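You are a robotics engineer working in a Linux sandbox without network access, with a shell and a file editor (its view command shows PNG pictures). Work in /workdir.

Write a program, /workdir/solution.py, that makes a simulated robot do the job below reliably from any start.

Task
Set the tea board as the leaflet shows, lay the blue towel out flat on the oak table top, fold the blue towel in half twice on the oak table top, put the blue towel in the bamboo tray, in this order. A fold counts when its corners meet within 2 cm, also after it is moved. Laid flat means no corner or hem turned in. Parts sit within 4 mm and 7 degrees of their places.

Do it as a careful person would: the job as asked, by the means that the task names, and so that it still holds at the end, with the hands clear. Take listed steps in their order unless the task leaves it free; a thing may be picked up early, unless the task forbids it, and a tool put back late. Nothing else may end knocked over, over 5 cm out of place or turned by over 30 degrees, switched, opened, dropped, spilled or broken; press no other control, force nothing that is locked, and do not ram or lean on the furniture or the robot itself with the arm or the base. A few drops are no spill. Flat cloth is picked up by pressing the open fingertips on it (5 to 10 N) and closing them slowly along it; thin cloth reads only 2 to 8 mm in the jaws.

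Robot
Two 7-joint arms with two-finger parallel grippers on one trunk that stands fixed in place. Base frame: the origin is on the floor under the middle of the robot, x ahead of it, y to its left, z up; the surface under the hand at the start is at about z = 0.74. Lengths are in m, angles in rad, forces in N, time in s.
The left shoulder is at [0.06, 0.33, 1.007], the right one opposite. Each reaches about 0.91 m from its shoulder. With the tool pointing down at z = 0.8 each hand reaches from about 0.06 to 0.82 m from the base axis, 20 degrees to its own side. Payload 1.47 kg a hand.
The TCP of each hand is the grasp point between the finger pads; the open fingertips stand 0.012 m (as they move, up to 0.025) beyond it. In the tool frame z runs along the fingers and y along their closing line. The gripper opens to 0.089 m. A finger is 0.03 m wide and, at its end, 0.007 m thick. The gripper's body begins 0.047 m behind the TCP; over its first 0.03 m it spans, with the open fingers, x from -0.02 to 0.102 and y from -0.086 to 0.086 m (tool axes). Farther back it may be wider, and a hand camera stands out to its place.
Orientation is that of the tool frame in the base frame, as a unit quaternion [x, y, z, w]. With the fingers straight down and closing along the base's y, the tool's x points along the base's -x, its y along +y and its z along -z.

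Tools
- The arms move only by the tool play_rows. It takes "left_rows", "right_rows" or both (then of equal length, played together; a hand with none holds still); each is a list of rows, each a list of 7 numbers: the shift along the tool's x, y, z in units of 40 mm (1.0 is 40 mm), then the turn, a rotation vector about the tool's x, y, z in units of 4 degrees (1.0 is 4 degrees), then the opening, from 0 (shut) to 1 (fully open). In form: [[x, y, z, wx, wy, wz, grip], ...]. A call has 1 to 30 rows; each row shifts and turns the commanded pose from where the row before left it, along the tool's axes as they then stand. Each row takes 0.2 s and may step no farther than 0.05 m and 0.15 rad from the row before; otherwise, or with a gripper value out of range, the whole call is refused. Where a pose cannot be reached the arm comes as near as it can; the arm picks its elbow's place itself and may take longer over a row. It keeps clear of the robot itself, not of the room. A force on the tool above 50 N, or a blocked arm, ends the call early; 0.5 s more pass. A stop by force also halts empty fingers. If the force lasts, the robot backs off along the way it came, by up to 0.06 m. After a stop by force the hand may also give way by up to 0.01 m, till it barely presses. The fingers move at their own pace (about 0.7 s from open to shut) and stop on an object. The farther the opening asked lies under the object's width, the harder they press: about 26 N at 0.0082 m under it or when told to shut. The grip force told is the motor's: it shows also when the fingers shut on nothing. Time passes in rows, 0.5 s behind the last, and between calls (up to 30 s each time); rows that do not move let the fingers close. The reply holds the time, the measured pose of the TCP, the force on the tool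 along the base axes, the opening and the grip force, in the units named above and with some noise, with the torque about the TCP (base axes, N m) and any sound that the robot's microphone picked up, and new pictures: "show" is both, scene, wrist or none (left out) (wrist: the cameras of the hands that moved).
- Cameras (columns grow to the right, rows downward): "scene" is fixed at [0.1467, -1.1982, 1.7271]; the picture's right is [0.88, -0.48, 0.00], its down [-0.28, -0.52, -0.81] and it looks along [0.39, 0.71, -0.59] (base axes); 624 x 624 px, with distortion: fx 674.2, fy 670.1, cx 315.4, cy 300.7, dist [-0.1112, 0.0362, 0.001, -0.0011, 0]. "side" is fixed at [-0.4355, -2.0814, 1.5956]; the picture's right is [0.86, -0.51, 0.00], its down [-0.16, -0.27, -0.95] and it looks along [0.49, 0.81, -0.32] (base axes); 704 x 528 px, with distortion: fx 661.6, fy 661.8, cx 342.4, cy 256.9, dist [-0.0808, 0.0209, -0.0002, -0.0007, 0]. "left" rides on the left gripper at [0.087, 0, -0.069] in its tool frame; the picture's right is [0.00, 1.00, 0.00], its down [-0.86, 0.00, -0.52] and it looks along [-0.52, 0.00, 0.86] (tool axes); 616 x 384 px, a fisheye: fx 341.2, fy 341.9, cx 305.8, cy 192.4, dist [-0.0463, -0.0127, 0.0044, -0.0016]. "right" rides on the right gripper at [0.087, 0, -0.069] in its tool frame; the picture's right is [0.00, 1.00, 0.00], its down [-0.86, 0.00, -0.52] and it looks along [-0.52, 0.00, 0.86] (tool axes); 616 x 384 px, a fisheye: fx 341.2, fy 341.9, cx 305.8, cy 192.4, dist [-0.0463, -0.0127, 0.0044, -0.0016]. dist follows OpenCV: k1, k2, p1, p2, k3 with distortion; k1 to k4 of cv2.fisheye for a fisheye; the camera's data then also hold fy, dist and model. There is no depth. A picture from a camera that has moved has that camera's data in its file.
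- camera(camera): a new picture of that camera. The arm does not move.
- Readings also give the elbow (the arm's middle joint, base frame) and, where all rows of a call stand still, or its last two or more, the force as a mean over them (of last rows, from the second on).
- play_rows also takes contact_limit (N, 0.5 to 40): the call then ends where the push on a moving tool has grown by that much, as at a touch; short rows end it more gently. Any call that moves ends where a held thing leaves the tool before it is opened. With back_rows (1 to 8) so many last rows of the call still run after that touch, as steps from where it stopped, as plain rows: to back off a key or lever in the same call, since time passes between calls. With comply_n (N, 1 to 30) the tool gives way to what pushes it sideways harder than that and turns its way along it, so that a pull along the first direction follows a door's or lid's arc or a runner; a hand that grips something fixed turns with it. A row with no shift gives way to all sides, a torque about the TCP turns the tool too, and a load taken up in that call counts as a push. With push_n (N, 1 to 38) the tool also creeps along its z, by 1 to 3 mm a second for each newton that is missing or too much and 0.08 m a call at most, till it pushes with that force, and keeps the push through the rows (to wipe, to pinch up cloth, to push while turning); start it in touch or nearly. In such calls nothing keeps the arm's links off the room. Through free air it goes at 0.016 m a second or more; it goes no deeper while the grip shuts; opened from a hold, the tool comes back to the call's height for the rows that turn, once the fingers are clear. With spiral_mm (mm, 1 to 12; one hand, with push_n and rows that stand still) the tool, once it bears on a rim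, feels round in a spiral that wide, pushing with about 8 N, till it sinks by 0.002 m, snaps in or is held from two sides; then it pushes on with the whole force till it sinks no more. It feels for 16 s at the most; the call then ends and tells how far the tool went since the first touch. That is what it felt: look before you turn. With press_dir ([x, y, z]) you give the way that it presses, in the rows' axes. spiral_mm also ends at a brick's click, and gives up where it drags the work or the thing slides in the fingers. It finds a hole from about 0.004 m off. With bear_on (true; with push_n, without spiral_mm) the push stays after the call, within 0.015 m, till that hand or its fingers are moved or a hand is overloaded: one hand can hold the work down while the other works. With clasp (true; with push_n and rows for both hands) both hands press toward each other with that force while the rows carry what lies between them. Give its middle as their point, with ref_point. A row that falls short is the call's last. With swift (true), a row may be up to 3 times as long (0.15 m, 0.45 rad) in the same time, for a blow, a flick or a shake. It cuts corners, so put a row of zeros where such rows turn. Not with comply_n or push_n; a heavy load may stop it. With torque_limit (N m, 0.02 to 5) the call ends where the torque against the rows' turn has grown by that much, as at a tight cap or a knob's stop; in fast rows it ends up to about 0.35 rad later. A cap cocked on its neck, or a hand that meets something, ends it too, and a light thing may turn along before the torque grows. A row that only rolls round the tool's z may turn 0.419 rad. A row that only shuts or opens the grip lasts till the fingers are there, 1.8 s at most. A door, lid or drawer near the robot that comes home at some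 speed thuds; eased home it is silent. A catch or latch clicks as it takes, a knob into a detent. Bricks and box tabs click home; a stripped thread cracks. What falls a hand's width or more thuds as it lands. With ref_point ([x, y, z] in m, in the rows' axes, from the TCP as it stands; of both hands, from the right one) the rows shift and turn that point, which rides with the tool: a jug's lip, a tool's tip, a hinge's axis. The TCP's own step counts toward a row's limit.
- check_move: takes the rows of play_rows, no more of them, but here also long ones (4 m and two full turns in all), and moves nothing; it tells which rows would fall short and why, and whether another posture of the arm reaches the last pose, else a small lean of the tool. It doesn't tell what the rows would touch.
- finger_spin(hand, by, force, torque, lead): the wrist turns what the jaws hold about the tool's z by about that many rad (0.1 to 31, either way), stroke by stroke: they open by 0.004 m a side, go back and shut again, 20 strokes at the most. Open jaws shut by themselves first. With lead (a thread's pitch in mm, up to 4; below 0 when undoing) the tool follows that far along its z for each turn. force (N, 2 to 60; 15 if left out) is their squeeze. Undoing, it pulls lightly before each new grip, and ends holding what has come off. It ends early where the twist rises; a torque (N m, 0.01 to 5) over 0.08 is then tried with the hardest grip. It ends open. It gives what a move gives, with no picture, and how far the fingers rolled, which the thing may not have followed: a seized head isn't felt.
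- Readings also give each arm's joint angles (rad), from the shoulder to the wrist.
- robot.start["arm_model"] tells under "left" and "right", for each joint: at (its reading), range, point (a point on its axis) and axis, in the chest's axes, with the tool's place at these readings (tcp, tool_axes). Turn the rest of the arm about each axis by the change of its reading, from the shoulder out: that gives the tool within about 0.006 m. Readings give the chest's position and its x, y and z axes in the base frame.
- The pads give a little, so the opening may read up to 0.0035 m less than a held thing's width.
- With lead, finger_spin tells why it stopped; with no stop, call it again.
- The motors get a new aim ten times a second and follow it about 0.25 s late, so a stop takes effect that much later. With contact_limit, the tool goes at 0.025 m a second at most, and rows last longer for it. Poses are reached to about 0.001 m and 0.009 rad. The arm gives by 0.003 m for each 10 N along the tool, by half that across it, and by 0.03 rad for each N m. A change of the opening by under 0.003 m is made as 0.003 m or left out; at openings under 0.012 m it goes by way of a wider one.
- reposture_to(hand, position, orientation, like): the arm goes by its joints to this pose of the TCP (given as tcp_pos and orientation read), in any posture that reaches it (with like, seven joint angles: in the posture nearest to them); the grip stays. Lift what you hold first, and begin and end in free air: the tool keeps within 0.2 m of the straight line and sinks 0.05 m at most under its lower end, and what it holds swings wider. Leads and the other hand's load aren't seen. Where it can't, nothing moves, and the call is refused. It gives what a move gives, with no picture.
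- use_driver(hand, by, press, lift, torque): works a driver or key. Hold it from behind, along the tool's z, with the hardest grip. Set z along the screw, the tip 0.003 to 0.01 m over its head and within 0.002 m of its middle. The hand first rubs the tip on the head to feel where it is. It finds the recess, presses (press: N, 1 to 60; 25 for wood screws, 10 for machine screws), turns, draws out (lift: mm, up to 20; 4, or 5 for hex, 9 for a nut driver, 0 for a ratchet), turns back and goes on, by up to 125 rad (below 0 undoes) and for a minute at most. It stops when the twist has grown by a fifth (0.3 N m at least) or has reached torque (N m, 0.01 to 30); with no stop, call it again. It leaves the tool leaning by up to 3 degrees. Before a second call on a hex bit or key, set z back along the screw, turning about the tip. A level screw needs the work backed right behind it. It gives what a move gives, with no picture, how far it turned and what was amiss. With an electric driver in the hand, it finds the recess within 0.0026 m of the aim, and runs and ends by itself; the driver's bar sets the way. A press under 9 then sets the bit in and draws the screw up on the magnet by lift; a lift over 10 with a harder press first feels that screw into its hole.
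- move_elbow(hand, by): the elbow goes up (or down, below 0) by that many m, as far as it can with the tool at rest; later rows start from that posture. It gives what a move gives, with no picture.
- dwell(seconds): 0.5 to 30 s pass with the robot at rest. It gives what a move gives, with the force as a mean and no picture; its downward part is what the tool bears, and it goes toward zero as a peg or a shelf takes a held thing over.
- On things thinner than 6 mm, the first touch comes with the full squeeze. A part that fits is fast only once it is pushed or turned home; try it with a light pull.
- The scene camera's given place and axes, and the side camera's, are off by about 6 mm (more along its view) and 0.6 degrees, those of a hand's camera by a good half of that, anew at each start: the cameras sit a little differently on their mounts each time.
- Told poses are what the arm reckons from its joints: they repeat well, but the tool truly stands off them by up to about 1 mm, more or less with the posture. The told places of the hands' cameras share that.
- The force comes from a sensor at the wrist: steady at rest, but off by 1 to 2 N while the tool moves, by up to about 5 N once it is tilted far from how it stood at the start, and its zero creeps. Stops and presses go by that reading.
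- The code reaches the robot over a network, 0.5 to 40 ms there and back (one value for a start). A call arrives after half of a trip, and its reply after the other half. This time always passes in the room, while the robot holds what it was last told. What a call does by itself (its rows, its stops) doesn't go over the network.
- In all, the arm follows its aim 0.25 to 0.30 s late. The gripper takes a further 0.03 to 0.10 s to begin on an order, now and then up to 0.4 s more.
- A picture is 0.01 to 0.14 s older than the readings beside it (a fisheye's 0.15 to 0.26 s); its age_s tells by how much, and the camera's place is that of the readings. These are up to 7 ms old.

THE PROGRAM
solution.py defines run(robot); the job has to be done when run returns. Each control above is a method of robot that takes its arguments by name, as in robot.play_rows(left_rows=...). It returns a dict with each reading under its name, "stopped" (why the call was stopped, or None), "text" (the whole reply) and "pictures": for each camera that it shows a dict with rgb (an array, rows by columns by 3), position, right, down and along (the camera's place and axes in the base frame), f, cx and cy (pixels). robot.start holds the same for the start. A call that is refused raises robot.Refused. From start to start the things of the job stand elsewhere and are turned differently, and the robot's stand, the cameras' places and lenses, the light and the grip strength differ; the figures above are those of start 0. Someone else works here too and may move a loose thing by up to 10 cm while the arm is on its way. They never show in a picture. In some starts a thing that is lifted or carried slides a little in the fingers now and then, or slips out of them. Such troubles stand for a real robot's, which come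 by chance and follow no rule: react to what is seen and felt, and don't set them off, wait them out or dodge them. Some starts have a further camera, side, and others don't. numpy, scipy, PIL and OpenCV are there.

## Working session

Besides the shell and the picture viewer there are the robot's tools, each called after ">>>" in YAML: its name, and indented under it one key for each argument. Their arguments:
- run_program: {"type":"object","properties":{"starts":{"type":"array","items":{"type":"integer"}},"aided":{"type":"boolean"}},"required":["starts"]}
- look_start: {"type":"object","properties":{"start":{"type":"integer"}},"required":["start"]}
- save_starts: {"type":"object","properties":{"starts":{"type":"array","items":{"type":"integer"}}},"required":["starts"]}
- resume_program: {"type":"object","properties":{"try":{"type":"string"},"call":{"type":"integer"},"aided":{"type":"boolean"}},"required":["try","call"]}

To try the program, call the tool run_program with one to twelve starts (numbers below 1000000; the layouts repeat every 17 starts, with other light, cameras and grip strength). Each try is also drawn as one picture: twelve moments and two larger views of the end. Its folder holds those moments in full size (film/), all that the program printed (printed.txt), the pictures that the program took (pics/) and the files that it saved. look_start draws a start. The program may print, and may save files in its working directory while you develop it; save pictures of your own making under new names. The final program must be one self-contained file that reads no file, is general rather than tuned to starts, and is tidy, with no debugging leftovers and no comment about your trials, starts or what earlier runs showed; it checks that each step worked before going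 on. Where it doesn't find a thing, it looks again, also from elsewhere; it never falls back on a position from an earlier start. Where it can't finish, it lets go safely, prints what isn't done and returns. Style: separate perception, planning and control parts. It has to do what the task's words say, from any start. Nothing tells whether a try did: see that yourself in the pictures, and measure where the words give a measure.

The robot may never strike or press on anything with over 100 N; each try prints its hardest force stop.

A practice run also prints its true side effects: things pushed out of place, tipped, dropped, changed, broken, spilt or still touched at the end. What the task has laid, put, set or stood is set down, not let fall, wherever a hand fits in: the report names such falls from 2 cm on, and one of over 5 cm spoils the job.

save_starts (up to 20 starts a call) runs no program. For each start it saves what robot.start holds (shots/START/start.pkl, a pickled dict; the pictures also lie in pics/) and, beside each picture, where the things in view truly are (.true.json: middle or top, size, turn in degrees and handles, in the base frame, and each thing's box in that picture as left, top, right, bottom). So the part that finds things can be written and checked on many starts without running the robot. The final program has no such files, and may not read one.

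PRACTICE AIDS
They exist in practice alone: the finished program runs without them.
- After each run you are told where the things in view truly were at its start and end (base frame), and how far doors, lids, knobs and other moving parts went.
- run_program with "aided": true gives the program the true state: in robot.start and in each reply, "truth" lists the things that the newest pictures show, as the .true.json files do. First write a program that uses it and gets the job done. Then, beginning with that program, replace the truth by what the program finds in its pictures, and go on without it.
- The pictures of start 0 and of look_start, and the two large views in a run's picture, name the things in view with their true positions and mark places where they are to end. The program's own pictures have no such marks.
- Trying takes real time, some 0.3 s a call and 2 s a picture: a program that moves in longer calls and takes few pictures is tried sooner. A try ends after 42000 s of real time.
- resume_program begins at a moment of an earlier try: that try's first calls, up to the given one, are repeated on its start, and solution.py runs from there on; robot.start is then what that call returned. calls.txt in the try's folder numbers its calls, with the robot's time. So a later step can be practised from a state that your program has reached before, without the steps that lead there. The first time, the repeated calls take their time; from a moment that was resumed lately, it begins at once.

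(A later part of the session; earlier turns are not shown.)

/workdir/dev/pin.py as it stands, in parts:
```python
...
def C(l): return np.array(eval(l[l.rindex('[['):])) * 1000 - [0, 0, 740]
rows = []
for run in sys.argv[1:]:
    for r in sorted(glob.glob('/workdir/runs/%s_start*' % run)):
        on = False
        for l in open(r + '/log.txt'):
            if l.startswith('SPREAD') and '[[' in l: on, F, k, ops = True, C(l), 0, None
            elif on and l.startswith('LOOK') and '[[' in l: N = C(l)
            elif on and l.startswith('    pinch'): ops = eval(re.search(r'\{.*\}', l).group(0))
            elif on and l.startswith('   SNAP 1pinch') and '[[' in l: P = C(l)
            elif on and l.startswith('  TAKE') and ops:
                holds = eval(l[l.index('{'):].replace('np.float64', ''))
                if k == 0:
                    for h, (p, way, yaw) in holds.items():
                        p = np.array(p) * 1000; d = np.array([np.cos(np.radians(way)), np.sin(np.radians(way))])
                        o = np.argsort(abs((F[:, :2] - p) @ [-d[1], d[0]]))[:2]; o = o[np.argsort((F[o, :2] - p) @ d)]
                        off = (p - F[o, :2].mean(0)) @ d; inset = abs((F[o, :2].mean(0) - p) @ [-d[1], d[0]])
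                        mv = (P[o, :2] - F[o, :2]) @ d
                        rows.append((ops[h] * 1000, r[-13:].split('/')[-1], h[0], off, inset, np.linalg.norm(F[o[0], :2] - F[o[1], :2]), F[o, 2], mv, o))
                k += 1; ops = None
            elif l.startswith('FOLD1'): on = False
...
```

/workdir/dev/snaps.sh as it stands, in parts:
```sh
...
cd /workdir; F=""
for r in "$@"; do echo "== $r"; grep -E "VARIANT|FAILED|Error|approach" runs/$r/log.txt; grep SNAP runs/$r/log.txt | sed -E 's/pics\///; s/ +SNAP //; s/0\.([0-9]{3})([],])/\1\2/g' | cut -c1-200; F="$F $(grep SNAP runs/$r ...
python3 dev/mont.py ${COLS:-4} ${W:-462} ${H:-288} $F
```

View /tmp/a.png

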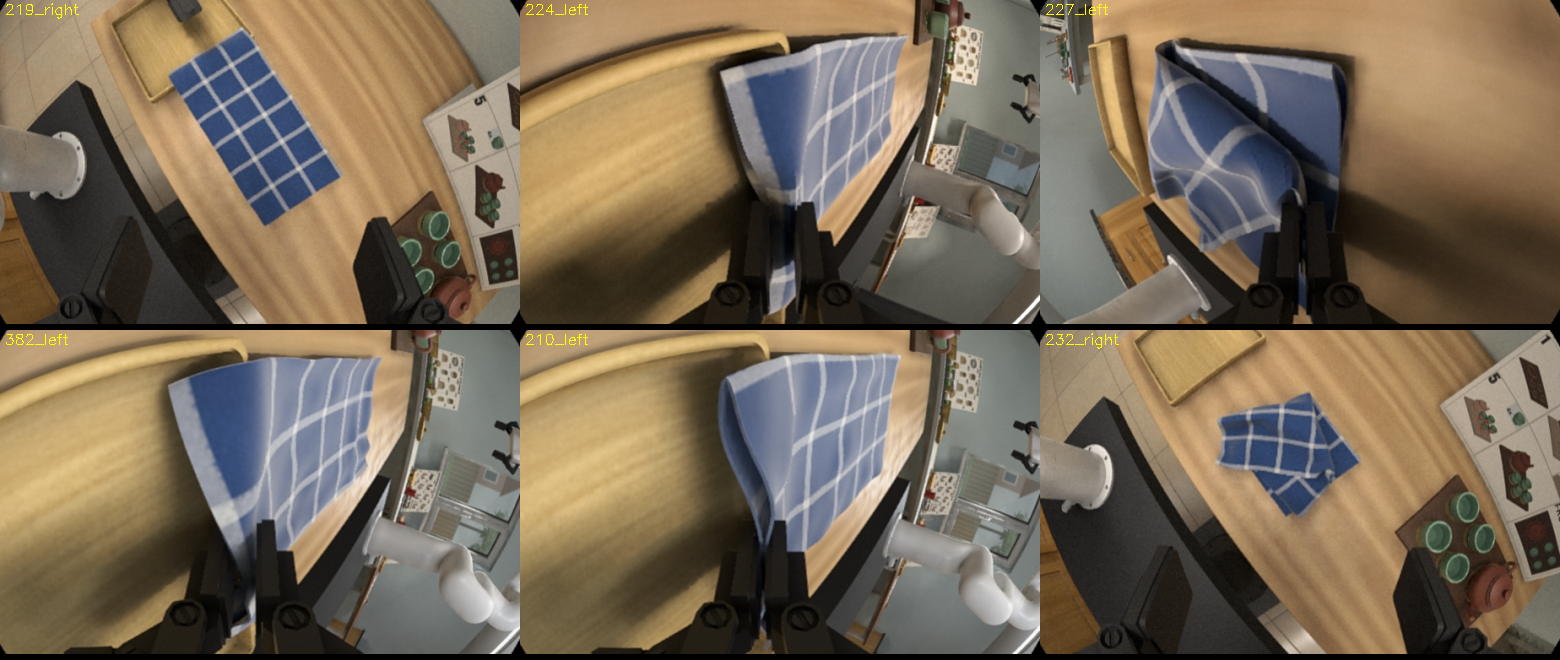

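```bash
cd /workdir; cat dev/states.py; for s in 2274 2382; do echo == $s; grep -E "^(LOOK|LAY)|smooth" runs/047_start$s/log.txt | sed -E 's/ t [0-9]+ real/ r/; s/whole 1 open . flat . //; s/ d02.*d13 [0-9]+//; s/np.float64//g; s/\[\[[-0-9.]+, [-0-9.]+, 0.([0-9]+)\], \[[-0-9.]+, [-0-9.]+, 0.([0-9]+)\], \[[-0-9.]+, [-0-9.]+, 0.([0-9]+)\], \[[-0-9.]+, [-0-9.]+, 0.([0-9]+)\]\]/z \1 \2 \3 \4/; s/(smooth[_hem]* None \{[^}]*\}).*/\1/' | cut -c1-170; done
```

```text
exec(open('/workdir/dev/lib.py').read())
def ortho(f, m, half=0.21, res=0.0018):
    v = load(f); t = [t for t in m['truth'] or [] if 'towel' in t['name']]
    n = int(2 * half / res); a = half - np.arange(n) * res
    if t: t = t[0]; C = np.array(t['own_corners']); c = np.array(t['centre'][:2])
    else:
        C = np.zeros((0, 3)); c = Cloth(v, .74, v.place[:2]).middle
    g = c + np.stack(np.meshgrid(a, a, indexing='ij'), -1)     # x up, y left
    im = v.sample(at(g, 0.742), v.rgb)[0][..., ::-1].astype(np.uint8).copy()
    px = lambda p: (int(round((half - (p[1] - c[1])) / res)), int(round((half - (p[0] - c[0])) / res)))
    for i, p in enumerate(v.slide_to(C, 0.742)):
        cv2.circle(im, px(p), 3, (0, 0, 255), 1); cv2.putText(im, str(i), (px(p)[0] + 4, px(p)[1]), 0, 0.4, (0, 255, 255), 1)
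    cv2.putText(im, '%s %d %.2f' % (f.split('start')[1].split('/')[0], m['call'], t['lies_open'] if t else 0), (2, 12), 0, 0.4, (255, 255, 255), 1)
    return im, px, v
def looks(run):
    L = [(f, m) for f, m in metas(run) if 'look' in m['who']]
    return [(f, m) for (f, m), nx in zip(L, L[1:] + [None]) if nx is None or nx[1]['call'] - m['call'] > 3]
def takes(run):
    import re
    out, call = {}, None
    for l in open(f'/workdir/runs/{run}/log.txt'):
        if l.startswith('LOOK'): call = int(l.split()[2])
        if l.startswith('  TAKE'): out[call] = (l.split()[1] == 'True', eval(l[l.index('{'):l.rindex('}') + 1]))
    return out
if __name__ == '__main__':
    ims = []
    for s in sys.argv[2:]:
        run = f'{sys.argv[1]}_start{s}'; T = takes(run)
        for f, m in looks(run):
            im, px, _ = ortho(f, m)
            if m['call'] in T:
                ok, holds = T[m['call']]
                for h, (p, d, *_) in holds.items():
                    p = np.array(p); w = heading(math.radians(d))
                    cv2.line(im, px(p - .012 * w), px(p + .036 * w), (0, 255, 0) if ok else (0, 0, 255), 1); cv2.putText(im, h[0], px(p - .022 * w), 0, .4, (0, 255, 0), 1)
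            ims.append(im)
        ims += [ims[0] * 0] * (-len(ims) % 8)
    cv2.imwrite('/tmp/a.png', np.vstack([np.hstack(ims[i:i + 8]) for i in range(0, len(ims), 8)]))
== 2274
LOOK call 116 r 626 area 0.30  | open 0.31 top 0.798  d01 129 d12 170 d23 209 d30 86 z 745 741 741 741
LAY 1 plan_two_hand_spread 
LOOK call 135 r 955 area 0.87 sides [266 278 300 251] gaps [1 4 6 7] rag 14 | open 0.84 top 0.773  d01 273 d12 279 d23 264 d30 268 z 746 741 741 741
LAY 2 plan_two_hand_spread 
LOOK call 155 r 1257 area 0.86 sides [270 296 227 296] gaps [5 1 8 3] rag 13 | open 0.85 top 0.765  d01 277 d12 272 d23 288 d30 247 z 754 741 743 741
LAY 3 plan_two_hand_spread 
LOOK call 173 r 1486 area 0.92 sides [277 296 256 291] gaps [2 4 7 6] rag 14 | open 0.91 top 0.759  d01 289 d12 280 d23 286 d30 270 z 752 741 741 741
LAY 4 plan_two_hand_spread 
LOOK call 193 r 1844 area 0.98 sides [298 295 275 298] gaps [ 4  9  2 12] rag 10 | open 0.98 top 0.753  d01 287 d12 288 d23 284 d30 273 z 749 741 741 741
    smooth_hem None {'left': ([0.727, 0.089], 179)}
LOOK call 200 r 1922 area 1.00 sides [293 293 293 295] gaps [ 3  6  1 13] rag 9 | open 1.00 top 0.755  d01 292 d12 285 d23 281 d30 276 z 755 742 741 741
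    smooth None {'left': ([0.495, 0.137], -48)}
LOOK call 207 r 2000 area 1.00 sides [292 293 292 298] gaps [ 2  5  1 11] rag 7 | open 1.00 top 0.756  d01 292 d12 288 d23 283 d30 276 z 756 741 741 741
LAY 5 plan_two_hand_spread OVER
LOOK call 227 r 2270 area 0.99 sides [297 288 292 297] gaps [ 6  2 14  6] rag 10 | open 0.98 top 0.755  d01 294 d12 278 d23 282 d30 272 z 741 754 755 753
    smooth None {'left': ([0.725, 0.127], -138)}
LOOK call 234 r 2416 area 0.98 sides [276 294 300 295] gaps [ 6  3 12  5] rag 8 | open 0.97 top 0.755  d01 294 d12 263 d23 291 d30 277 z 741 754 754 754
LAY 6 plan_two_hand_spread 
LOOK call 252 r 2884 area 1.01 sides [295 297 291 297] gaps [7 2 9 4] rag 6 | open 0.99 top 0.755  d01 292 d12 280 d23 291 d30 271 z 741 752 755 755
LAY 7 plan_two_hand_spread 
LOOK call 272 r 3249 area 0.98 sides [299 269 291 299] gaps [5 7 2 7] rag 28 | open 0.97 top 0.758  d01 294 d12 279 d23 280 d30 283 z 741 752 758 758
LAY 8 plan_two_hand_spread 
LOOK call 290 r 3559 area 0.99 sides [298 297 286 295] gaps [11  1  6  4] rag 8 | open 0.97 top 0.757  d01 289 d12 282 d23 289 d30 271 z 743 751 757 757
LAY 9 plan_two_hand_spread OVER
LOOK call 310 r 3849 area 0.96 sides [297 261 291 303] gaps [6 1 1 7] rag 15 | open 0.96 top 0.764  d01 289 d12 267 d23 297 d30 290 z 753 751 741 741
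LAY 10 plan_two_hand_spread 
LOOK call 328 r 4145 area 1.00 sides [285 295 300 298] gaps [ 1  3  4 14] rag 9 | open 0.99 top 0.753  d01 295 d12 284 d23 294 d30 278 z 753 745 741 741
    smooth_hem None {'right': ([0.344, -0.085], -3)}
LOOK call 335 r 4239 area 1.02 sides [305 294 292 298] gaps [15  3  4  8] rag 13 | open 0.99 top 0.753  d01 295 d12 288 d23 294 d30 276 z 753 745 734 741
LAY 11 plan_two_hand_spread 
LOOK call 355 r 4565 area 0.96 sides [297 291 296 269] gaps [9 2 6 1] rag 6 | open 0.94 top 0.756  d01 292 d12 280 d23 295 d30 260 z 741 743 741 741
LAY 12 plan_two_hand_spread 
LOOK call 373 r 4883 area 0.99 sides [298 287 295 291] gaps [10  3  5  1] rag 7 | open 0.98 top 0.754  d01 294 d12 282 d23 294 d30 275 z 751 743 741 741
    smooth_hem None {'right': ([0.344, -0.09], 0)}
LOOK call 380 r 4946 area 1.01 sides [309 295 286 298] gaps [17  5  1  7] rag 15 | open 1.00 top 0.754  d01 293 d12 289 d23 295 d30 273 z 75 743 738 741
LAY 13 plan_two_hand_spread OVER
LOOK call 393 r 5197 area 0.53  | open 0.53 top 0.771  d01 295 d12 245 d23 238 d30 131 z 749 743 741 756
LAY 14 plan_one_hand_spread 
== 2382
LOOK call 117 r 672 area 0.28  | open 0.29 top 0.798  d01 122 d12 59 d23 190 d30 94 z 749 741 757 741
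LAY 1 plan_two_hand_spread 
LOOK call 135 r 1075 area 0.89 sides [222 293 329 305] gaps [ 2 41  4 45] rag 28 | open 0.88 top 0.764  d01 255 d12 118 d23 269 d30 281 z 743 741 743 741
LAY 2 plan_two_hand_spread 
LOOK call 154 r 1331 area 0.98 sides [293 287 292 296] gaps [ 3  4  1 14] rag 10 | open 0.98 top 0.752  d01 286 d12 292 d23 273 d30 275 z 741 741 741 741
    smooth None {'left': ([0.588, 0.153], -135)}
LOOK call 161 r 1401 area 0.99 sides [293 288 295 295] gaps [ 2  4  1 13] rag 9 | open 0.98 top 0.751  d01 287 d12 291 d23 271 d30 279 z 741 741 741 741
LAY 3 plan_two_hand_spread 
LOOK call 179 r 1674 area 0.99 sides [287 297 291 297] gaps [ 5  1 14  3] rag 9 | open 1.00 top 0.752  d01 285 d12 295 d23 269 d30 280 z 741 741 741 741
    smooth_hem None {'right': ([0.216, -0.09], 0)}
LOOK call 186 r 1725 area 1.01 sides [296 295 292 296] gaps [ 7  1 14  4] rag 10 | open 0.99 top 0.751  d01 292 d12 296 d23 268 d30 280 z 741 741 741 741
    smooth None {'left': ([0.467, 0.122], -136)}
LOOK call 197 r 1803 area 1.01 sides [293 296 293 297] gaps [ 5  1 13  3] rag 9 | open 0.99 top 0.749  d01 291 d12 297 d23 271 d30 281 z 741 741 741 741
LAY 4 plan_two_hand_spread 
LOOK call 216 r 2133 area 0.99 sides [295 288 298 288] gaps [ 4  2  2 14] rag 10 | open 0.96 top 0.751  d01 290 d12 292 d23 267 d30 281 z 741 741 741 741
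    smooth None {'left': ([0.47, 0.122], -134)}
LOOK call 227 r 2230 area 1.00 sides [296 291 296 291] gaps [ 4  4  1 13] rag 9 | open 0.98 top 0.749  d01 289 d12 294 d23 269 d30 282 z 741 741 741 741
LAY 5 plan_two_hand_spread OVER
LOOK call 247 r 2704 area 0.97 sides [298 282 295 288] gaps [17  0  1  5] rag 12 | open 0.93 top 0.756  d01 275 d12 294 d23 258 d30 279 z 751 754 755 753
    smooth_hem None {'right': ([0.616, -0.086], -180)}
LOOK call 254 r 2799 area 0.97 sides [295 286 294 287] gaps [16  0  4  4] rag 12 | open 0.96 top 0.759  d01 266 d12 293 d23 257 d30 279 z 751 759 755 753
    smooth_hem None {'right': ([0.634, -0.053], -176)}
LOOK call 261 r 2907 area 0.98 sides [294 287 295 290] gaps [16  0 12  5] rag 12 | open 0.95 top 0.776  d01 246 d12 280 d23 258 d30 278 z 751 772 755 753
    smooth None {'left': ([0.384, 0.108], -39)}
LOOK call 268 r 3043 area 0.98 sides [296 284 296 287] gaps [9 0 3 5] rag 6 | open 0.96 top 0.764  d01 262 d12 290 d23 267 d30 287 z 749 764 755 757
    smooth_hem None {'left': ([0.636, 0.02], -174)}
LOOK call 275 r 3128 area 0.97 sides [291 283 294 290] gaps [9 1 8 6] rag 6 | open 0.95 top 0.776  d01 256 d12 274 d23 266 d30 284 z 75 776 755 757
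    smooth_hem None {'left': ([0.653, 0.05], -173)}
LOOK call 282 r 3209 area 0.96 sides [291 281 293 290] gaps [ 9  0 13  6] rag 9 | open 0.94 top 0.778  d01 249 d12 270 d23 267 d30 283 z 75 778 755 757
    smooth None {'left': ([0.411, 0.122], -39)}
LOOK call 289 r 3311 area 0.97 sides [296 283 295 287] gaps [8 1 8 5] rag 6 | open 0.95 top 0.777  d01 260 d12 274 d23 267 d30 288 z 749 777 755 756
LAY 6 plan_two_hand_spread 
LOOK call 307 r 3631 area 0.97 sides [289 283 299 289] gaps [18  2  8  5] rag 13 | open 0.94 top 0.759  d01 271 d12 297 d23 258 d30 263 z 749 756 756 759
    smooth_hem None {'right': ([0.214, -0.025], 2)}
LOOK call 314 r 3692 area 0.98 sides [292 292 294 287] gaps [17  4  7  4] rag 13 | open 0.95 top 0.759  d01 274 d12 295 d23 259 d30 268 z 749 755 756 759
    smooth_hem None {'left': ([0.198, 0.119], 2)}
LOOK call 321 r 3755 area 0.99 sides [294 285 297 297] gaps [20  1  7  4] rag 15 | open 0.96 top 0.757  d01 274 d12 296 d23 261 d30 270 z 749 756 756 756
LAY 7 plan_two_hand_spread OVER
LOOK call 339 r 4124 area 1.00 sides [291 299 294 293] gaps [ 5  3 16  1] rag 11 | open 0.99 top 0.757  d01 288 d12 289 d23 282 d30 276 z 741 748 741 741
    smooth None {'left': ([0.493, 0.115], -137)}
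LOOK call 346 r 4251 area 1.00 sides [290 296 296 295] gaps [ 6  2 12  1] rag 8 | open 1.00 top 0.750  d01 288 d12 292 d23 283 d30 281 z 741 748 741 741
LAY 8 plan_two_hand_spread 
LOOK call 364 r 4703 area 0.98 sides [283 296 293 294] gaps [ 5  3 12  2] rag 8 | open 0.97 top 0.753  d01 287 d12 289 d23 277 d30 281 z 741 741 741 741
    smooth_hem None {'right': ([0.226, -0.103], 0)}
LOOK call 371 r 4784 area 1.00 sides [291 297 292 294] gaps [ 3  2 13  1] rag 9 | open 0.99 top 0.750  d01 292 d12 293 d23 279 d30 282 z 741 741 741 741
    smooth None {'left': ([0.477, 0.112], -136)}
LOOK call 378 r 4863 area 1.01 sides [290 295 296 297] gaps [ 5  2 12  2] rag 8 | open 0.99 top 0.750  d01 290 d12 296 d23 279 d30 281 z 741 741 741 741
LAY 9 plan_two_hand_spread 
LOOK call 396 r 5174 area 0.97 sides [276 296 282 294] gaps [ 2  2 12  6] rag 9 | open 0.96 top 0.756  d01 286 d12 292 d23 277 d30 281 z 741 741 741 741
    smooth_hem None {'right': ([0.233, -0.03], 0)}
LOOK call 403 r 5250 area 0.98 sides [280 294 294 294] gaps [ 1  2 12  1] rag 8 | open 0.96 top 0.753  d01 286 d12 292 d23 278 d30 279 z 741 741 741 741
    smooth_hem None {'right': ([0.21, -0.089], -1)}
```

```bash
cd /workdir; ls; wc -l parts/*.py; cat build.sh; cat dev/exp36.py
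```

```text
build.sh
dev
old
parts
pics
rep
runs
shots
solution.py
start0
    16 parts/00_head.py
    87 parts/10_geometry.py
    72 parts/20_view.py
   275 parts/22_tea_sight.py
    90 parts/24_table_sight.py
    61 parts/25_tray_sight.py
   195 parts/26_cloth_sight.py
   168 parts/40_plan.py
   566 parts/44_cloth_plan.py
   142 parts/50_control.py
    79 parts/60_station.py
   308 parts/70_tea.py
   181 parts/75_cloth_hands.py
   265 parts/80_towel.py
    15 parts/90_run.py
  2520 total
#!/bin/bash
# usage: build.sh dev/expN.py
cd /workdir && cat parts/*.py dev/wrap.py "$@" > solution.py && python3 -c "import ast;ast.parse(open('solution.py').read())" && wc -l solution.py
BUDGET = 5300
def run(robot):
    spy = Spy(robot); st = Station(spy); spy.station = st
    tea = TeaSet(st); mock = 'mock' in os.getcwd()
    try:
        if mock: MOCK_TEA(tea)
        else: tea.run()
        print('RESULT', tea_errors(spy.truth), 'real', time.time() - T0)
        spy.cloth = True
        towel = Towel(st, tea); H = towel.hands; S = {'n': 0}
        watch(towel, spy)
        look, lay_anew = towel.look, towel.lay_anew
        def limited(*a):
            if time.time() - T0 > BUDGET + 900 * (towel.stage in ('1', '2', '3')): raise Unfinished('time')
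            return look(*a)
        towel.look = limited
        def anew(*planners):
            S['n'] += 1
            def named(p):
                def g(*a):
                    r = p(*a)
                    if r: print('LAY', S['n'], getattr(p, 'func', p).__name__, 'OVER' if getattr(p, 'keywords', {}).get('turn_over') else '')
                    return r
                return g
            return lay_anew(*map(named, planners))
        towel.lay_anew = anew
        def after(name, tag):
            f = getattr(H, name)
            def g(*a, **kw):
                r = f(*a, **kw)
                if towel.stage in ('1', '2', '3'): [snap(st, h, towel.stage + tag) for h in H.hands]
                return r
            setattr(H, name, g)
        towel.stage = ''
        for name in ('pinch', 'hang', 'scoop', 'turn_over', 'nip'): after(name, name)
        def corners_meet(depth):
            hand, A, cloth = towel.folder, towel.arms, towel.cloth
            depths = (0.055, 0.024, 0.013, 0.010, 0.007)
            c = max(cloth.frame.corners, key=lambda c: c @ heading(towel.open_side)); d = unit(cloth.frame.corners.mean(0) - c)
            print('CORNER', towel.stage, c.round(4).tolist(), round(angle_of(d), 3), 'D', worst(spy), cloth.frame.corners.round(4).tolist(), towel_text(spy))
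            poses = plan_pats(cloth, towel.open_side, hand, towel.around, A.pose(hand).yaw, depths)
            if not (poses and st.travel({hand: poses[0].shifted(0.05 * UP), OTHER[hand]: st.home(OTHER[hand], H.ASIDE)}, {hand: 0.0}, rest=1, ceiling=0.15)):
                print('   no probe', bool(poses)); return True
            out = []
            for s, pose in zip(depths, poses):
                out.append('%.2f/%.1f' % (1000 * (H.pat(hand, pose) - st.z), A.force(hand)[2]))
                if s in (0.024, 0.010): print('   pressed', s, towel_text(spy))
            H.lift_off()
            m = c + 0.03 * d; st.travel({hand: looking_at(at(m, st.z), 0.2, allowed_yaw(hand, at(m, st.z), A.pose(hand).yaw), 0.6)}, rest=2); snap(st, hand, towel.stage + 'top')
            print('PROBE', towel.stage, c.round(4).tolist(), round(angle_of(d), 3), ' '.join(out), 'D', worst(spy), towel_text(spy))
            return True
        towel.corners_meet = corners_meet
        def step(name, stage, tag, size):
            f = getattr(towel, name)
            def g():
                if stage == '1':
                    print('SPREAD call', spy.n, towel_text(spy))
                towel.stage = stage; ok = f()
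                if not ok and stage != '1' and towel.cloth.misfit(SIDE / 2, SIDE / 2) < 0.025 and 0 < worst(spy) < 45: corners_meet(0)
                towel.stage = ''
                print(tag, ok, worst(spy, stage == '1'), 'call', spy.n, 'misfit %.1f' % (1000 * towel.cloth.misfit(size, SIDE / 2)), towel_text(spy))
                return ok or (stage == '2' and 0 < worst(spy) < 30)
            setattr(towel, name, g)
        step('fold_once', '1', 'FOLD1', SIDE); step('fold_again', '2', 'FOLD2', SIDE / 2); step('stow', '3', 'STOWED', SIDE / 2)
        while True:
            towel.run(); print('DONE real', time.time() - T0)
            if mock or time.time() - T0 > BUDGET - 1200: break
            towel.look(0.01); towel.loosen()
    except Exception as e:
        print(traceback.format_exc() if not isinstance(e, Unfinished) else ''); print('FAILED', repr(e))
    st.withdraw()
    print('real', time.time() - T0)
```

```bash
cd /workdir; cat parts/80_towel.py parts/90_run.py
```

```text
# ---------------------------------------------------------------- the job: the towel

class Towel:
    """Spreads the towel, folds it twice and lays it in the tray. The right hand does the looking."""

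    LOOKOUTS = ((0.42, 0.16), (0.4, -0.2), (0.3, 0.2), (0.55, 0.1), (0.45, -0.45))
    PATIENCE = 70           # how often the towel is taken up before it is folded as it lies
    STROKES = 6             # at most, after each lay

    def __init__(self, station, tea):
        self.station, self.arms, self.tea, self.z = station, station.arms, tea, station.z
        self.hands = ClothHands(station)
        self.cloth = self.tray = self.around = None
        self.place = tea.towel[:, :2].mean(0) if len(tea.towel) else np.array(self.LOOKOUTS[0])
        self.barred = []            # hands and the places that they have failed to get to
        self.folder = "left"        # the hand that makes the second fold
        self.fold = 0.0             # the way that the last fold faces
        self.open_side = 0.0        # and the way that the towel's own corners lie in the folded towel
        self.curled = None          # the way that the hem faces that was held last
        self.takes = self.misses = 0

    def run(self):
        self.look()
        while True:
            self.spread()
            if self.fold_once() and self.fold_again() and self.stow():
                return
            if self.takes >= self.PATIENCE:
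                raise Unfinished("the towel is not folded in the tray")
            self.loosen()

    def leeway(self, least):
        """What the checks let pass; it doubles over the last third of the patience."""
        return least * np.interp(self.takes / self.PATIENCE, (0.67, 1.0), (1.0, 2.0))

    # -- looking

    def view_of(self, place):
        """A picture from high over a place, with the left hand out of it."""
        out = place - SHOULDER["right"][:2]
        slope = 1.6 * max(0.0, norm(out) - 0.72)
        pose = looking_at(at(place - 0.07 * unit(out), self.z), 0.45, angle_of(out) - math.pi, 0.6 + slope)
        aside = np.array([0.36, np.clip(place[1] + 0.36, 0.45, 0.65), self.z + 0.28])
        self.station.travel({"right": pose, "left": Pose(aside, allowed_yaw("left", aside, self.arms.pose("left").yaw))},
                            {"right": MAX_OPENING}, rest=2, ceiling=0.15)
        view = self.station.view("right")
        self.station.table.add(view, self.z)
        return view

    def find_tray(self):
        for place in ([] if self.tray is None else [self.tray.middle]) + [np.array(place) for place in self.LOOKOUTS]:
            found = find_tray(self.view_of(place), self.z)
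            if found:
                self.tray = found
                return
        raise Unfinished("the tray was not found")

    def look(self, height=0.0):
        """Finds the towel, whose edges are at some height; the tray and the free room are brought up to date as well."""
        lookouts = iter(self.LOOKOUTS)
        for _ in range(len(self.LOOKOUTS) + 3):
            view = self.view_of(self.place)
            cloth = Cloth(view, self.z + height, self.place)
            moved, self.place = norm(cloth.middle - self.place), cloth.middle
            if cloth.whole or (cloth.found and moved < 0.02):
                break
            if not cloth.found:
                self.place = np.array(next(lookouts, self.LOOKOUTS[0]))
        if not cloth.found:
            raise Unfinished("the towel was not found")
        fit = self.tray and fit_tray(view, self.tray, self.z)
        if not fit or fit.quality < 0.6 or norm(fit.middle - self.tray.middle) > 0.008:
            self.tray = find_tray(view, self.z) or self.tray
        if self.tray is None:
            self.find_tray()
        self.station.table.add_under(cloth.grid[cloth.mask][::5])
        self.tea.towel = np.zeros((0, 3))
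        self.cloth = cloth
        self.around = Surroundings(self.station.table, self.tea.board, self.tray, self.tea.clutter(), self.z, self.barred)

    def still_there(self, hand, point):
        """Whether a hand, over a point, sees the towel where it was. Only the right camera's seat is known well."""
        radius, leeway = (0.14, 0.008) if self.cloth.frame and self.cloth.area > 0.4 * SIDE ** 2 else (0.06, 0.018)
        moved = self.cloth.moved(self.station.view(hand), point, radius, self.z)
        return moved < max(leeway, 0.014 * (hand == "left")) + 0.003 * self.misses

    # -- handling

    def take(self, grasp):
        """Pinches the towel; if that fails, looks at it again."""
        self.takes += 1
        if not self.hands.approach(grasp):
            self.barred += [(hand, hold.point) for hand, hold in grasp.holds.items()]
        elif self.still_there(max(grasp.holds), grasp.holds[max(grasp.holds)].point):
            if self.hands.pinch(grasp):
                self.misses, self.barred = 0, []
                return True
            self.hands.let_go()
        self.misses += 1
        self.look()
        return False

    def hang_and_lay(self, grasp, lay, speed):
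        """Lays the held towel down, still holding it. True if it went as planned."""
        hands = self.hands
        if not hands.hang(lay, grasp.turn, speed):
            return False
        if len(hands.hands) == 2:
            hands.stretch(SIDE - 0.02)
        return hands.holding() == hands.hands and hands.lay_down(lay, speed)

    def put_down(self, lay):
        """Lets go of the towel, after bringing it down on the table if it is not there yet."""
        hands = self.hands
        if len(hands.holding()) == 1 < len(hands.hands):
            hands.hands = hands.holding()
            empty = OTHER[hands.hands[0]]
            self.station.travel({empty: self.station.home(empty, hands.ASIDE)})
            if hands.middle()[2] > self.z + 0.2:
                lay = plan_tip_lay(self.around, hands.hands[0]) or lay
                hands.lay_down(lay, 0.2)
        hands.set_down(lay.middle)
        self.place = lay.middle
        hands.let_go(lay.way)

    def lay_anew(self, *planners):
        """Hangs the towel up and lays it down as the first planner that finds a way says."""
        depth = 0.036 + 0.012 * (self.misses % 3)
        plan = next(filter(None, (planner(self.cloth, self.around, self.hands.yaws(), depth) for planner in planners)), None)
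        if plan is None:
            raise Unfinished("the towel lies where it cannot be taken")
        grasp, lay = plan
        if not self.take(grasp):
            return False
        self.place, self.curled = lay.middle, lay.way
        self.open_side = lay.way + math.pi * (self.cloth.is_doubled() or len(grasp.holds) == 1)
        if not (self.hang_and_lay(grasp, lay, speed=0.2) and self.hands.tip_over(lay.way)):
            self.put_down(lay)
        self.look()
        return True

    def smooth(self, leeway, done):
        """Makes one stroke, as that may shift the towel; False if there is none left to make.
        A stroke is only repeated where it has helped."""
        cloth, hands = self.cloth, self.hands
        if not cloth.is_open(0.026) or len(done) >= self.STROKES or self.around.inland_at(cloth.outline).min() <= 0:
            return False
        strokes = [] if self.curled is None else [(hands.smooth_hem, stroke) for stroke in hem_strokes(cloth, self.curled, leeway)]
        strokes += [(hands.smooth, stroke) for stroke in corner_strokes(cloth.frame, leeway)]
        for make, stroke in strokes:
            fresh = all(make != other or norm(stroke.point - cloth.middle - place) > 0.03 for other, place in done)
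            grasp = fresh and plan_stroke(stroke, self.around, hands.yaws())
            if grasp and hands.approach(grasp, shut=True):
                make(grasp)
                self.look()
                helped = self.cloth.frame and self.cloth.frame.gaps.max() < cloth.frame.gaps.max() - 0.005
                done.append((None if helped else make, stroke.point - cloth.middle))
                return True
        return False

    def corners_meet(self, depth):
        """Pats the folded towel down toward its corners, and feels whether it is as thick there as farther in."""
        hand, other = self.folder, OTHER[self.folder]
        poses = plan_pats(self.cloth, self.open_side, hand, self.around, self.arms.pose(hand).yaw, (0.055, 0.024, depth))
        over = poses and {hand: poses[0].shifted(0.05 * UP), other: self.station.home(other, self.hands.ASIDE)}
        if not (poses and self.station.travel(over, {hand: 0.0}, rest=1, ceiling=0.15)):
            return True
        within, _, corner = [self.hands.pat(hand, pose) for pose in poses]
        self.hands.lift_off()
        return abs(corner - within) < self.leeway(0.00065)

    # -- the steps

    def spread(self):
        """Lays the towel anew until it lies open, then smooths it. Where that gets no further,
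        it is turned over, which shows what is tucked under, or hung from one tip."""
        best, stalled, same_face, strokes = 0.0, 0, 0, []
        while not self.cloth.is_flat(self.leeway(0.0075)):
            if self.smooth(self.leeway(0.0075), strokes):
                continue
            if self.takes >= self.PATIENCE:
                raise Unfinished("the towel did not come flat")
            share, frame = self.cloth.area / SIDE ** 2, self.cloth.frame
            if not self.misses:
                stalled = 0 if share > best + 0.045 else stalled + 1
                best, same_face = max(best, share), same_face + (share > 0.8)
            turn_over = same_face >= (2 if frame and frame.gaps.max() > 0.016 else 4)
            unfold = partial(plan_unfold, self.open_side)
            planners = [partial(plan_peel, self.open_side), partial(plan_two_hand_spread, turn_over=turn_over), plan_one_hand_spread, unfold]
            if stalled >= np.interp(share, (0.7, 0.9), (2, 9)) or self.misses >= 3:
                planners.insert(0, plan_one_hand_spread if share > 0.55 or self.takes % 2 else unfold)
                best, stalled, same_face = 0.0, 0, 0
            if self.lay_anew(*planners):
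                strokes, same_face = [], 0 if turn_over else same_face

    def loosen(self):
        """Undoes a fold that is not good enough, or moves an open towel that could not be folded where it lay."""
        unfold = partial(plan_unfold, self.open_side)
        for _ in range(3):
            first = plan_two_hand_spread if self.cloth.is_open() else partial(plan_peel, self.open_side)
            if self.lay_anew(first, unfold, plan_one_hand_spread):
                return

    def fold_once(self):
        for _ in range(3):
            plan = self.cloth.is_open() and plan_first_fold(self.cloth, self.around, self.hands.yaws())
            if plan and self.take(plan[0]):
                grasp, lay = plan
                done = self.hang_and_lay(grasp, lay, speed=0.11)
                self.put_down(lay)
                self.folder, self.fold, self.open_side = lay.rim_hand(), lay.way, lay.way + math.pi
                self.look(0.002)
                return done
        return False

    def fold_again(self):
        hands, hand = self.hands, self.folder
        for _ in range(3):
            flip = self.is_folded(SIDE, SIDE / 2, 0.014) and plan_second_fold(self.cloth, hand, self.around)
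            if not flip:
                return False
            if self.come_to_scoop(hand, flip):
                if hands.scoop(hand, flip):
                    done = hands.turn_over(flip)
                    hands.set_down(flip.places((SIDE / 4 - flip.far, 0.0))[0, :2])
                    self.place = self.cloth.middle - SIDE / 4 * heading(flip.way)
                    hands.let_go(flip.way + math.pi)
                    self.fold, self.open_side = flip.way, angle_of(-heading(flip.way) - heading(self.fold))
                    self.look(0.006)
                    return done and self.is_folded(SIDE / 2, SIDE / 2, 0.012) and self.corners_meet(0.013)
                if hands.holding():
                    hands.carry([hands.middle() + at(0.018 * heading(flip.way), 0.0)], leans=[self.arms.pose(hand).lean], speed=0.05)
                hands.let_go(flip.way)
            self.look(0.002)
        return False

    def come_to_scoop(self, hand, flip):
        """Brings a hand over the tray. True if the towel is still where it was then."""
        over, other = flip.scoop_poses(self.z)[0], OTHER[hand]
        return (self.station.travel({hand: over}, {hand: flip.OPENING}, rest=1, ceiling=0.15)
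                and self.cloth.moved(self.station.view("right"), flip.foot, 0.1, self.z) < 0.006
                and self.station.travel({other: self.station.home(other, self.hands.ASIDE)}))

    def stow(self):
        hands, hand = self.hands, self.folder
        for _ in range(3):
            stowing = self.is_folded(SIDE / 2, SIDE / 2, 0.014) and plan_stowing(self.cloth, hand, self.fold, self.around)
            if not stowing:
                return False
            over = {hand: stowing.pose(stowing.OPENING, self.z).shifted(0.06 * UP), OTHER[hand]: self.station.home(OTHER[hand], hands.ASIDE)}
            if self.station.travel(over, {hand: stowing.OPENING}, rest=1, ceiling=0.15) and self.still_there(hand, stowing.nose):
                if hands.nip(hand, stowing):
                    done = hands.draw(stowing)
                    hands.let_go(stowing.wall.way, 0.012)
                    self.place, self.open_side = self.tray.middle, self.open_side + stowing.turn()
                    self.look(TRAY_FLOOR + 0.006)
                    inside = done and self.tray.beyond(self.cloth.outline).max() < 0
                    return inside and self.is_folded(SIDE / 2, SIDE / 2, 0.011) and self.corners_meet(0.01)
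                hands.let_go(stowing.way)
            self.look(0.006)
        return False

    def is_folded(self, length, width, leeway):
        return self.cloth.misfit(length, width) < self.leeway(leeway)


def run(robot):
    station = Station(robot)
    tea = TeaSet(station)
    undone = ["setting the tea board", "laying the towel flat, folding it twice and putting it in the tray"]
    try:
        tea.run()
        undone.pop(0)
        Towel(station, tea).run()
        print("The tea board is set, and the folded towel lies in the tray.")
    except Unfinished as reason:
        print(f"Stopped, since {reason}. Not done: {'; '.join(undone)}.")
    finally:
        station.withdraw()
```

```bash
cd /workdir; cat parts/75_cloth_hands.py
```

```text
# ---------------------------------------------------------------- control: hands on the towel

class ClothHands:
    """Pinches the towel with one hand or two, moves it by the fingertips and lets go of it."""

    EMPTY = 0.0007          # jaws that close to less than this hold nothing
    ONE_LAYER, TWO_LAYERS, FOUR_LAYERS = 0.0013, 0.0022, 0.003          # the least that they read
    ASIDE = 0.22            # how far outward a hand waits that has nothing to do

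    def __init__(self, station):
        self.station, self.arms, self.z = station, station.arms, station.z
        self.hands = []

    def tips(self, hand):
        pose = self.arms.pose(hand)
        return pose.p + TIP * pose.axes[:, 2]

    def middle(self):
        return np.mean([self.tips(hand) for hand in self.hands], axis=0)

    def yaws(self):
        return {hand: self.arms.pose(hand).yaw for hand in SHOULDER}

    def holding(self):
        return [hand for hand in self.hands if self.arms.opening(hand) > self.EMPTY]

    def approach(self, grasp, shut=False):
        """Brings the hands over their holds; a hand that has none gets out of the way."""
        poses = {hand: hold.pose(grasp.yaws[hand], self.z).shifted(0.07 * UP) for hand, hold in grasp.holds.items()}
        openings = {hand: 0.0 if shut else hold.opening for hand, hold in grasp.holds.items()}
        if len(poses) == 1:
            other = OTHER[next(iter(poses))]
            return self.station.travel({**poses, other: self.station.home(other, self.ASIDE)}, openings, rest=1, ceiling=0.15)
        across = poses["left"].p - poses["right"].p
        more = unit(across) * max(0.0, 0.26 - norm(across)) / 2 + 0.055 * UP
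        wide = {"left": poses["left"].shifted(more), "right": poses["right"].shifted(more * [-1, -1, 1])}
        return self.station.travel(wide, openings, ceiling=0.15) and \
            self.arms.move({hand: [within_reach(hand, pose)] for hand, pose in poses.items()}, speed=0.15, rest=1)

    def touch_down(self, poses):
        """Lowers the hands to poses in which the fingertips would be on the table; False if something is in the way."""
        self.hands = list(poses)
        if not self.arms.move({hand: [pose.shifted(0.028 * UP)] for hand, pose in poses.items()}, speed=0.12):
            return False
        self.arms.move({hand: [pose.shifted(0.004 * UP)] for hand, pose in poses.items()}, speed=0.025, contact_limit=8)
        return all(self.arms.pose(hand).p[2] < pose.p[2] + 0.018 for hand, pose in poses.items())

    def pinch(self, grasp):
        """Presses the open fingertips down and shuts them slowly; True if every hand has what it should."""
        if not self.touch_down({hand: hold.pose(grasp.yaws[hand], self.z) for hand, hold in grasp.holds.items()}):
            return False
        hold = max(grasp.holds.values(), key=lambda hold: hold.opening)
        self.arms.jaws(dict.fromkeys(self.hands, 0.0), rows=round(hold.opening / 0.0068), before=6, after=1, push_n=7)
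        return all(self.ONE_LAYER < self.arms.opening(hand) < hold.thickest and self.tips(hand)[2] < self.z + 0.018
                   for hand in self.hands)

    def scoop(self, hand, flip):
        """Slips the lower finger under the end that rests on a wall, and shuts the upper one on it."""
        self.hands = [hand]
        poses, openings = flip.scoop_poses(self.z), [*np.linspace(flip.OPENING, 0.0, 11), 0.0, 0.0]
        return (self.arms.go(hand, poses[1], speed=0.08) and self.arms.go(hand, *poses[2:], speed=0.025, contact_limit=6)
                and self.arms.glide(hand, [flip.bite(opening, self.z) for opening in openings], openings)
                and self.arms.opening(hand) > self.TWO_LAYERS)

    def nip(self, hand, stowing):
        """Feels for the table with the lower finger, and slides that under the nose while the jaws shut."""
        self.hands = [hand]
        first = stowing.pose(stowing.OPENING, self.z)
        if not self.arms.go(hand, first.shifted(0.008 * UP), speed=0.08):
            return False
        self.arms.go(hand, first.shifted(-0.003 * UP), speed=0.01, contact_limit=2.5)
        z = self.z + np.clip(self.arms.pose(hand).p[2] - first.p[2], -0.002, 0.0015) + 0.0006
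        openings = [*np.linspace(stowing.OPENING, 0.0, 10), 0.0, 0.0]
        return (self.arms.glide(hand, [stowing.pose(opening, z) for opening in openings], openings)
                and self.FOUR_LAYERS < self.arms.opening(hand) < 2 * self.FOUR_LAYERS)

    def smooth(self, grasp):
        """Presses the shut fingertips on the cloth and opens them, which draws out a crease."""
        (hand, hold), = grasp.holds.items()
        if self.touch_down({hand: replace(hold, opening=0.0).pose(grasp.yaws[hand], self.z)}):
            self.arms.jaws({hand: hold.opening}, rows=round(hold.opening / 0.008), before=3, after=1, push_n=5)
        self.lift_off()

    def pat(self, hand, pose):
        """Presses the shut fingertips on the folded towel; returns the height at which they come to rest."""
        self.hands, over = [hand], pose.shifted(0.03 * UP)
        self.arms.go(hand, self.arms.pose(hand).at_height(over.p[2]), over, pose.shifted(0.005 * UP), speed=0.08)
        self.arms.jaws({hand: 0.0}, rows=9, push_n=5)
        return self.tips(hand)[2]

    def carry(self, way, turns=None, leans=None, slack=0.0, speed=0.2, lowest=lambda hand: 0.0, **options):
        """Takes the point between the fingertips along a way; turns and leans, if given, are the
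        hands' at each stop. True if it got there with the cloth in all hands."""
        paths, way = {}, np.array(way)
        for hand in self.hands:
            offset, yaw = (self.tips(hand) - self.middle())[:2], self.arms.pose(hand).yaw
            places = at(way, way[:, 2].clip(self.z + lowest(hand)))
            paths[hand] = [fingertips_at(hand, place + at(turned(offset - slack / 2 * unit(offset), turn), 0.0), yaw + turn, lean)
                           for place, turn, lean in zip(places, turns or [0.0] * len(way), leans or [(0, 0)] * len(way))]
        return self.arms.move(paths, speed=speed, **options) and self.holding() == self.hands

    def stretch(self, most):
        """Draws the hands apart until the cloth is taut."""
        apart = norm(self.tips("left") - self.tips("right"))
        if apart < most - 0.004:
            self.carry([self.middle()], slack=apart - most, speed=0.014, contact_limit=2.5)

    def hang(self, lay, turn, speed):
        """Lifts the cloth and turns it on the way to the start of the lay."""
        start, first = self.middle(), lay.track()[0] + self.z * UP
        high = at(lay.middle if lay.length > 0.75 * SIDE else start, first[2])
        rise = [start + 0.04 * UP, at((2 * start + high) / 3, self.z + 0.62 * (high[2] - self.z)), high]
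        shares = (0.25, 0.5, 0.75, 1.0)
        return self.carry(rise + [high + share * (first - high) for share in shares],
                          [0, 0, 0] + [share * turn for share in shares], [(0, 0)] * 3 + [share * lay.leans()[0] for share in shares],
                          slack=0.003, speed=speed, rest=2)

    def lay_down(self, lay, speed):
        return self.carry(lay.track() + self.z * UP, leans=lay.leans(), slack=0.004, speed=speed, lowest=lay.lowest, rest=1)

    def tip_over(self, way):
        """Lets go of an edge that was dragged along a way, and flattens it where it was held."""
        if not self.carry([at(self.middle()[:2] + 0.005 * heading(way), self.z + 0.006)], speed=0.03):
            return False
        poses = {hand: self.arms.pose(hand).shifted((self.z - self.tips(hand)[2]) * UP) for hand in self.hands}
        self.arms.jaws(dict.fromkeys(self.hands, 0.03), rows=2)
        self.across(poses, way, (0.0, 0.028), (0.018, 0.028), speed=0.1)
        self.across(poses, way, (0.018, 0.028), openings=dict.fromkeys(self.hands, 0.0), rest=1)
        if self.holding():
            return False
        self.flatten(poses, way)
        return True

    def smooth_hem(self, grasp):
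        (hand, hold), = grasp.holds.items()
        poses, self.hands = {hand: fingertips_at(hand, at(hold.point, self.z), grasp.yaws[hand])}, [hand]
        self.across(poses, hold.way + math.pi, (0.018, 0.028), speed=0.1)
        self.flatten(poses, hold.way + math.pi)

    def flatten(self, poses, way):
        """An edge that was pinched stands curled, and would be tucked under if pressed as it is.
        So the shut fingertips tip it inward first, and then draw it flat along a way."""
        self.across(poses, way, (0.017, 0.021), (-0.01, 0.006), speed=0.035, rest=1)
        self.arms.jaws(dict.fromkeys(self.hands, 0.0), rows=4, before=3, push_n=4,
                       shifts={hand: 0.022 * closing_line(pose, way) for hand, pose in poses.items()})
        self.lift_off()

    def across(self, poses, way, *stops, **options):
        """Moves the hands across an edge, through stops that lie out from the poses and over them."""
        self.arms.move({hand: [pose.shifted(out * closing_line(pose, way) + height * UP) for out, height in stops]
                        for hand, pose in poses.items()}, **options)

    def lift_off(self):
        self.arms.move({hand: [self.arms.pose(hand).shifted(0.06 * UP)] for hand in self.hands}, speed=0.1)

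    def turn_over(self, flip):
        return self.arms.go(self.hands[0], *flip.arc(self.z), speed=0.1, rest=1) and self.holding() == self.hands

    def draw(self, stowing):
        return self.arms.go(self.hands[0], *stowing.poses(self.z), speed=0.08, rest=1) and self.holding() == self.hands

    def set_down(self, place):
        """Brings held cloth down on the table as it comes, as near to a place as the arms allow."""
        for share in (1.0, 0.5, 0.0):
            here = self.middle()
            over = here + share * (at(place, min(here[2], self.z + 0.22)) - here)
            if here[2] > self.z + 0.035 and self.holding():
                self.hands = self.holding()
                self.carry([over, at(over, self.z + 0.025)], speed=0.12)

    def let_go(self, way=None, back=0.03):
        """Opens the jaws and lifts them, drawing them some way back off the cloth."""
        away = np.zeros(2) if way is None else back * heading(way)
        self.arms.jaws(dict.fromkeys(self.hands, 0.05 if way is None else 0.01 + 0.6 * back), rows=2)
        poses = {hand: self.arms.pose(hand) for hand in self.hands}
        self.arms.move({hand: [fingertips_at(hand, self.tips(hand) + by, pose.yaw, pose.lean)
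                               for by in (at(away, 0.02), at(1.15 * away, 0.07))]
                        for hand, pose in poses.items()}, speed=0.1)
        self.hands = []
```

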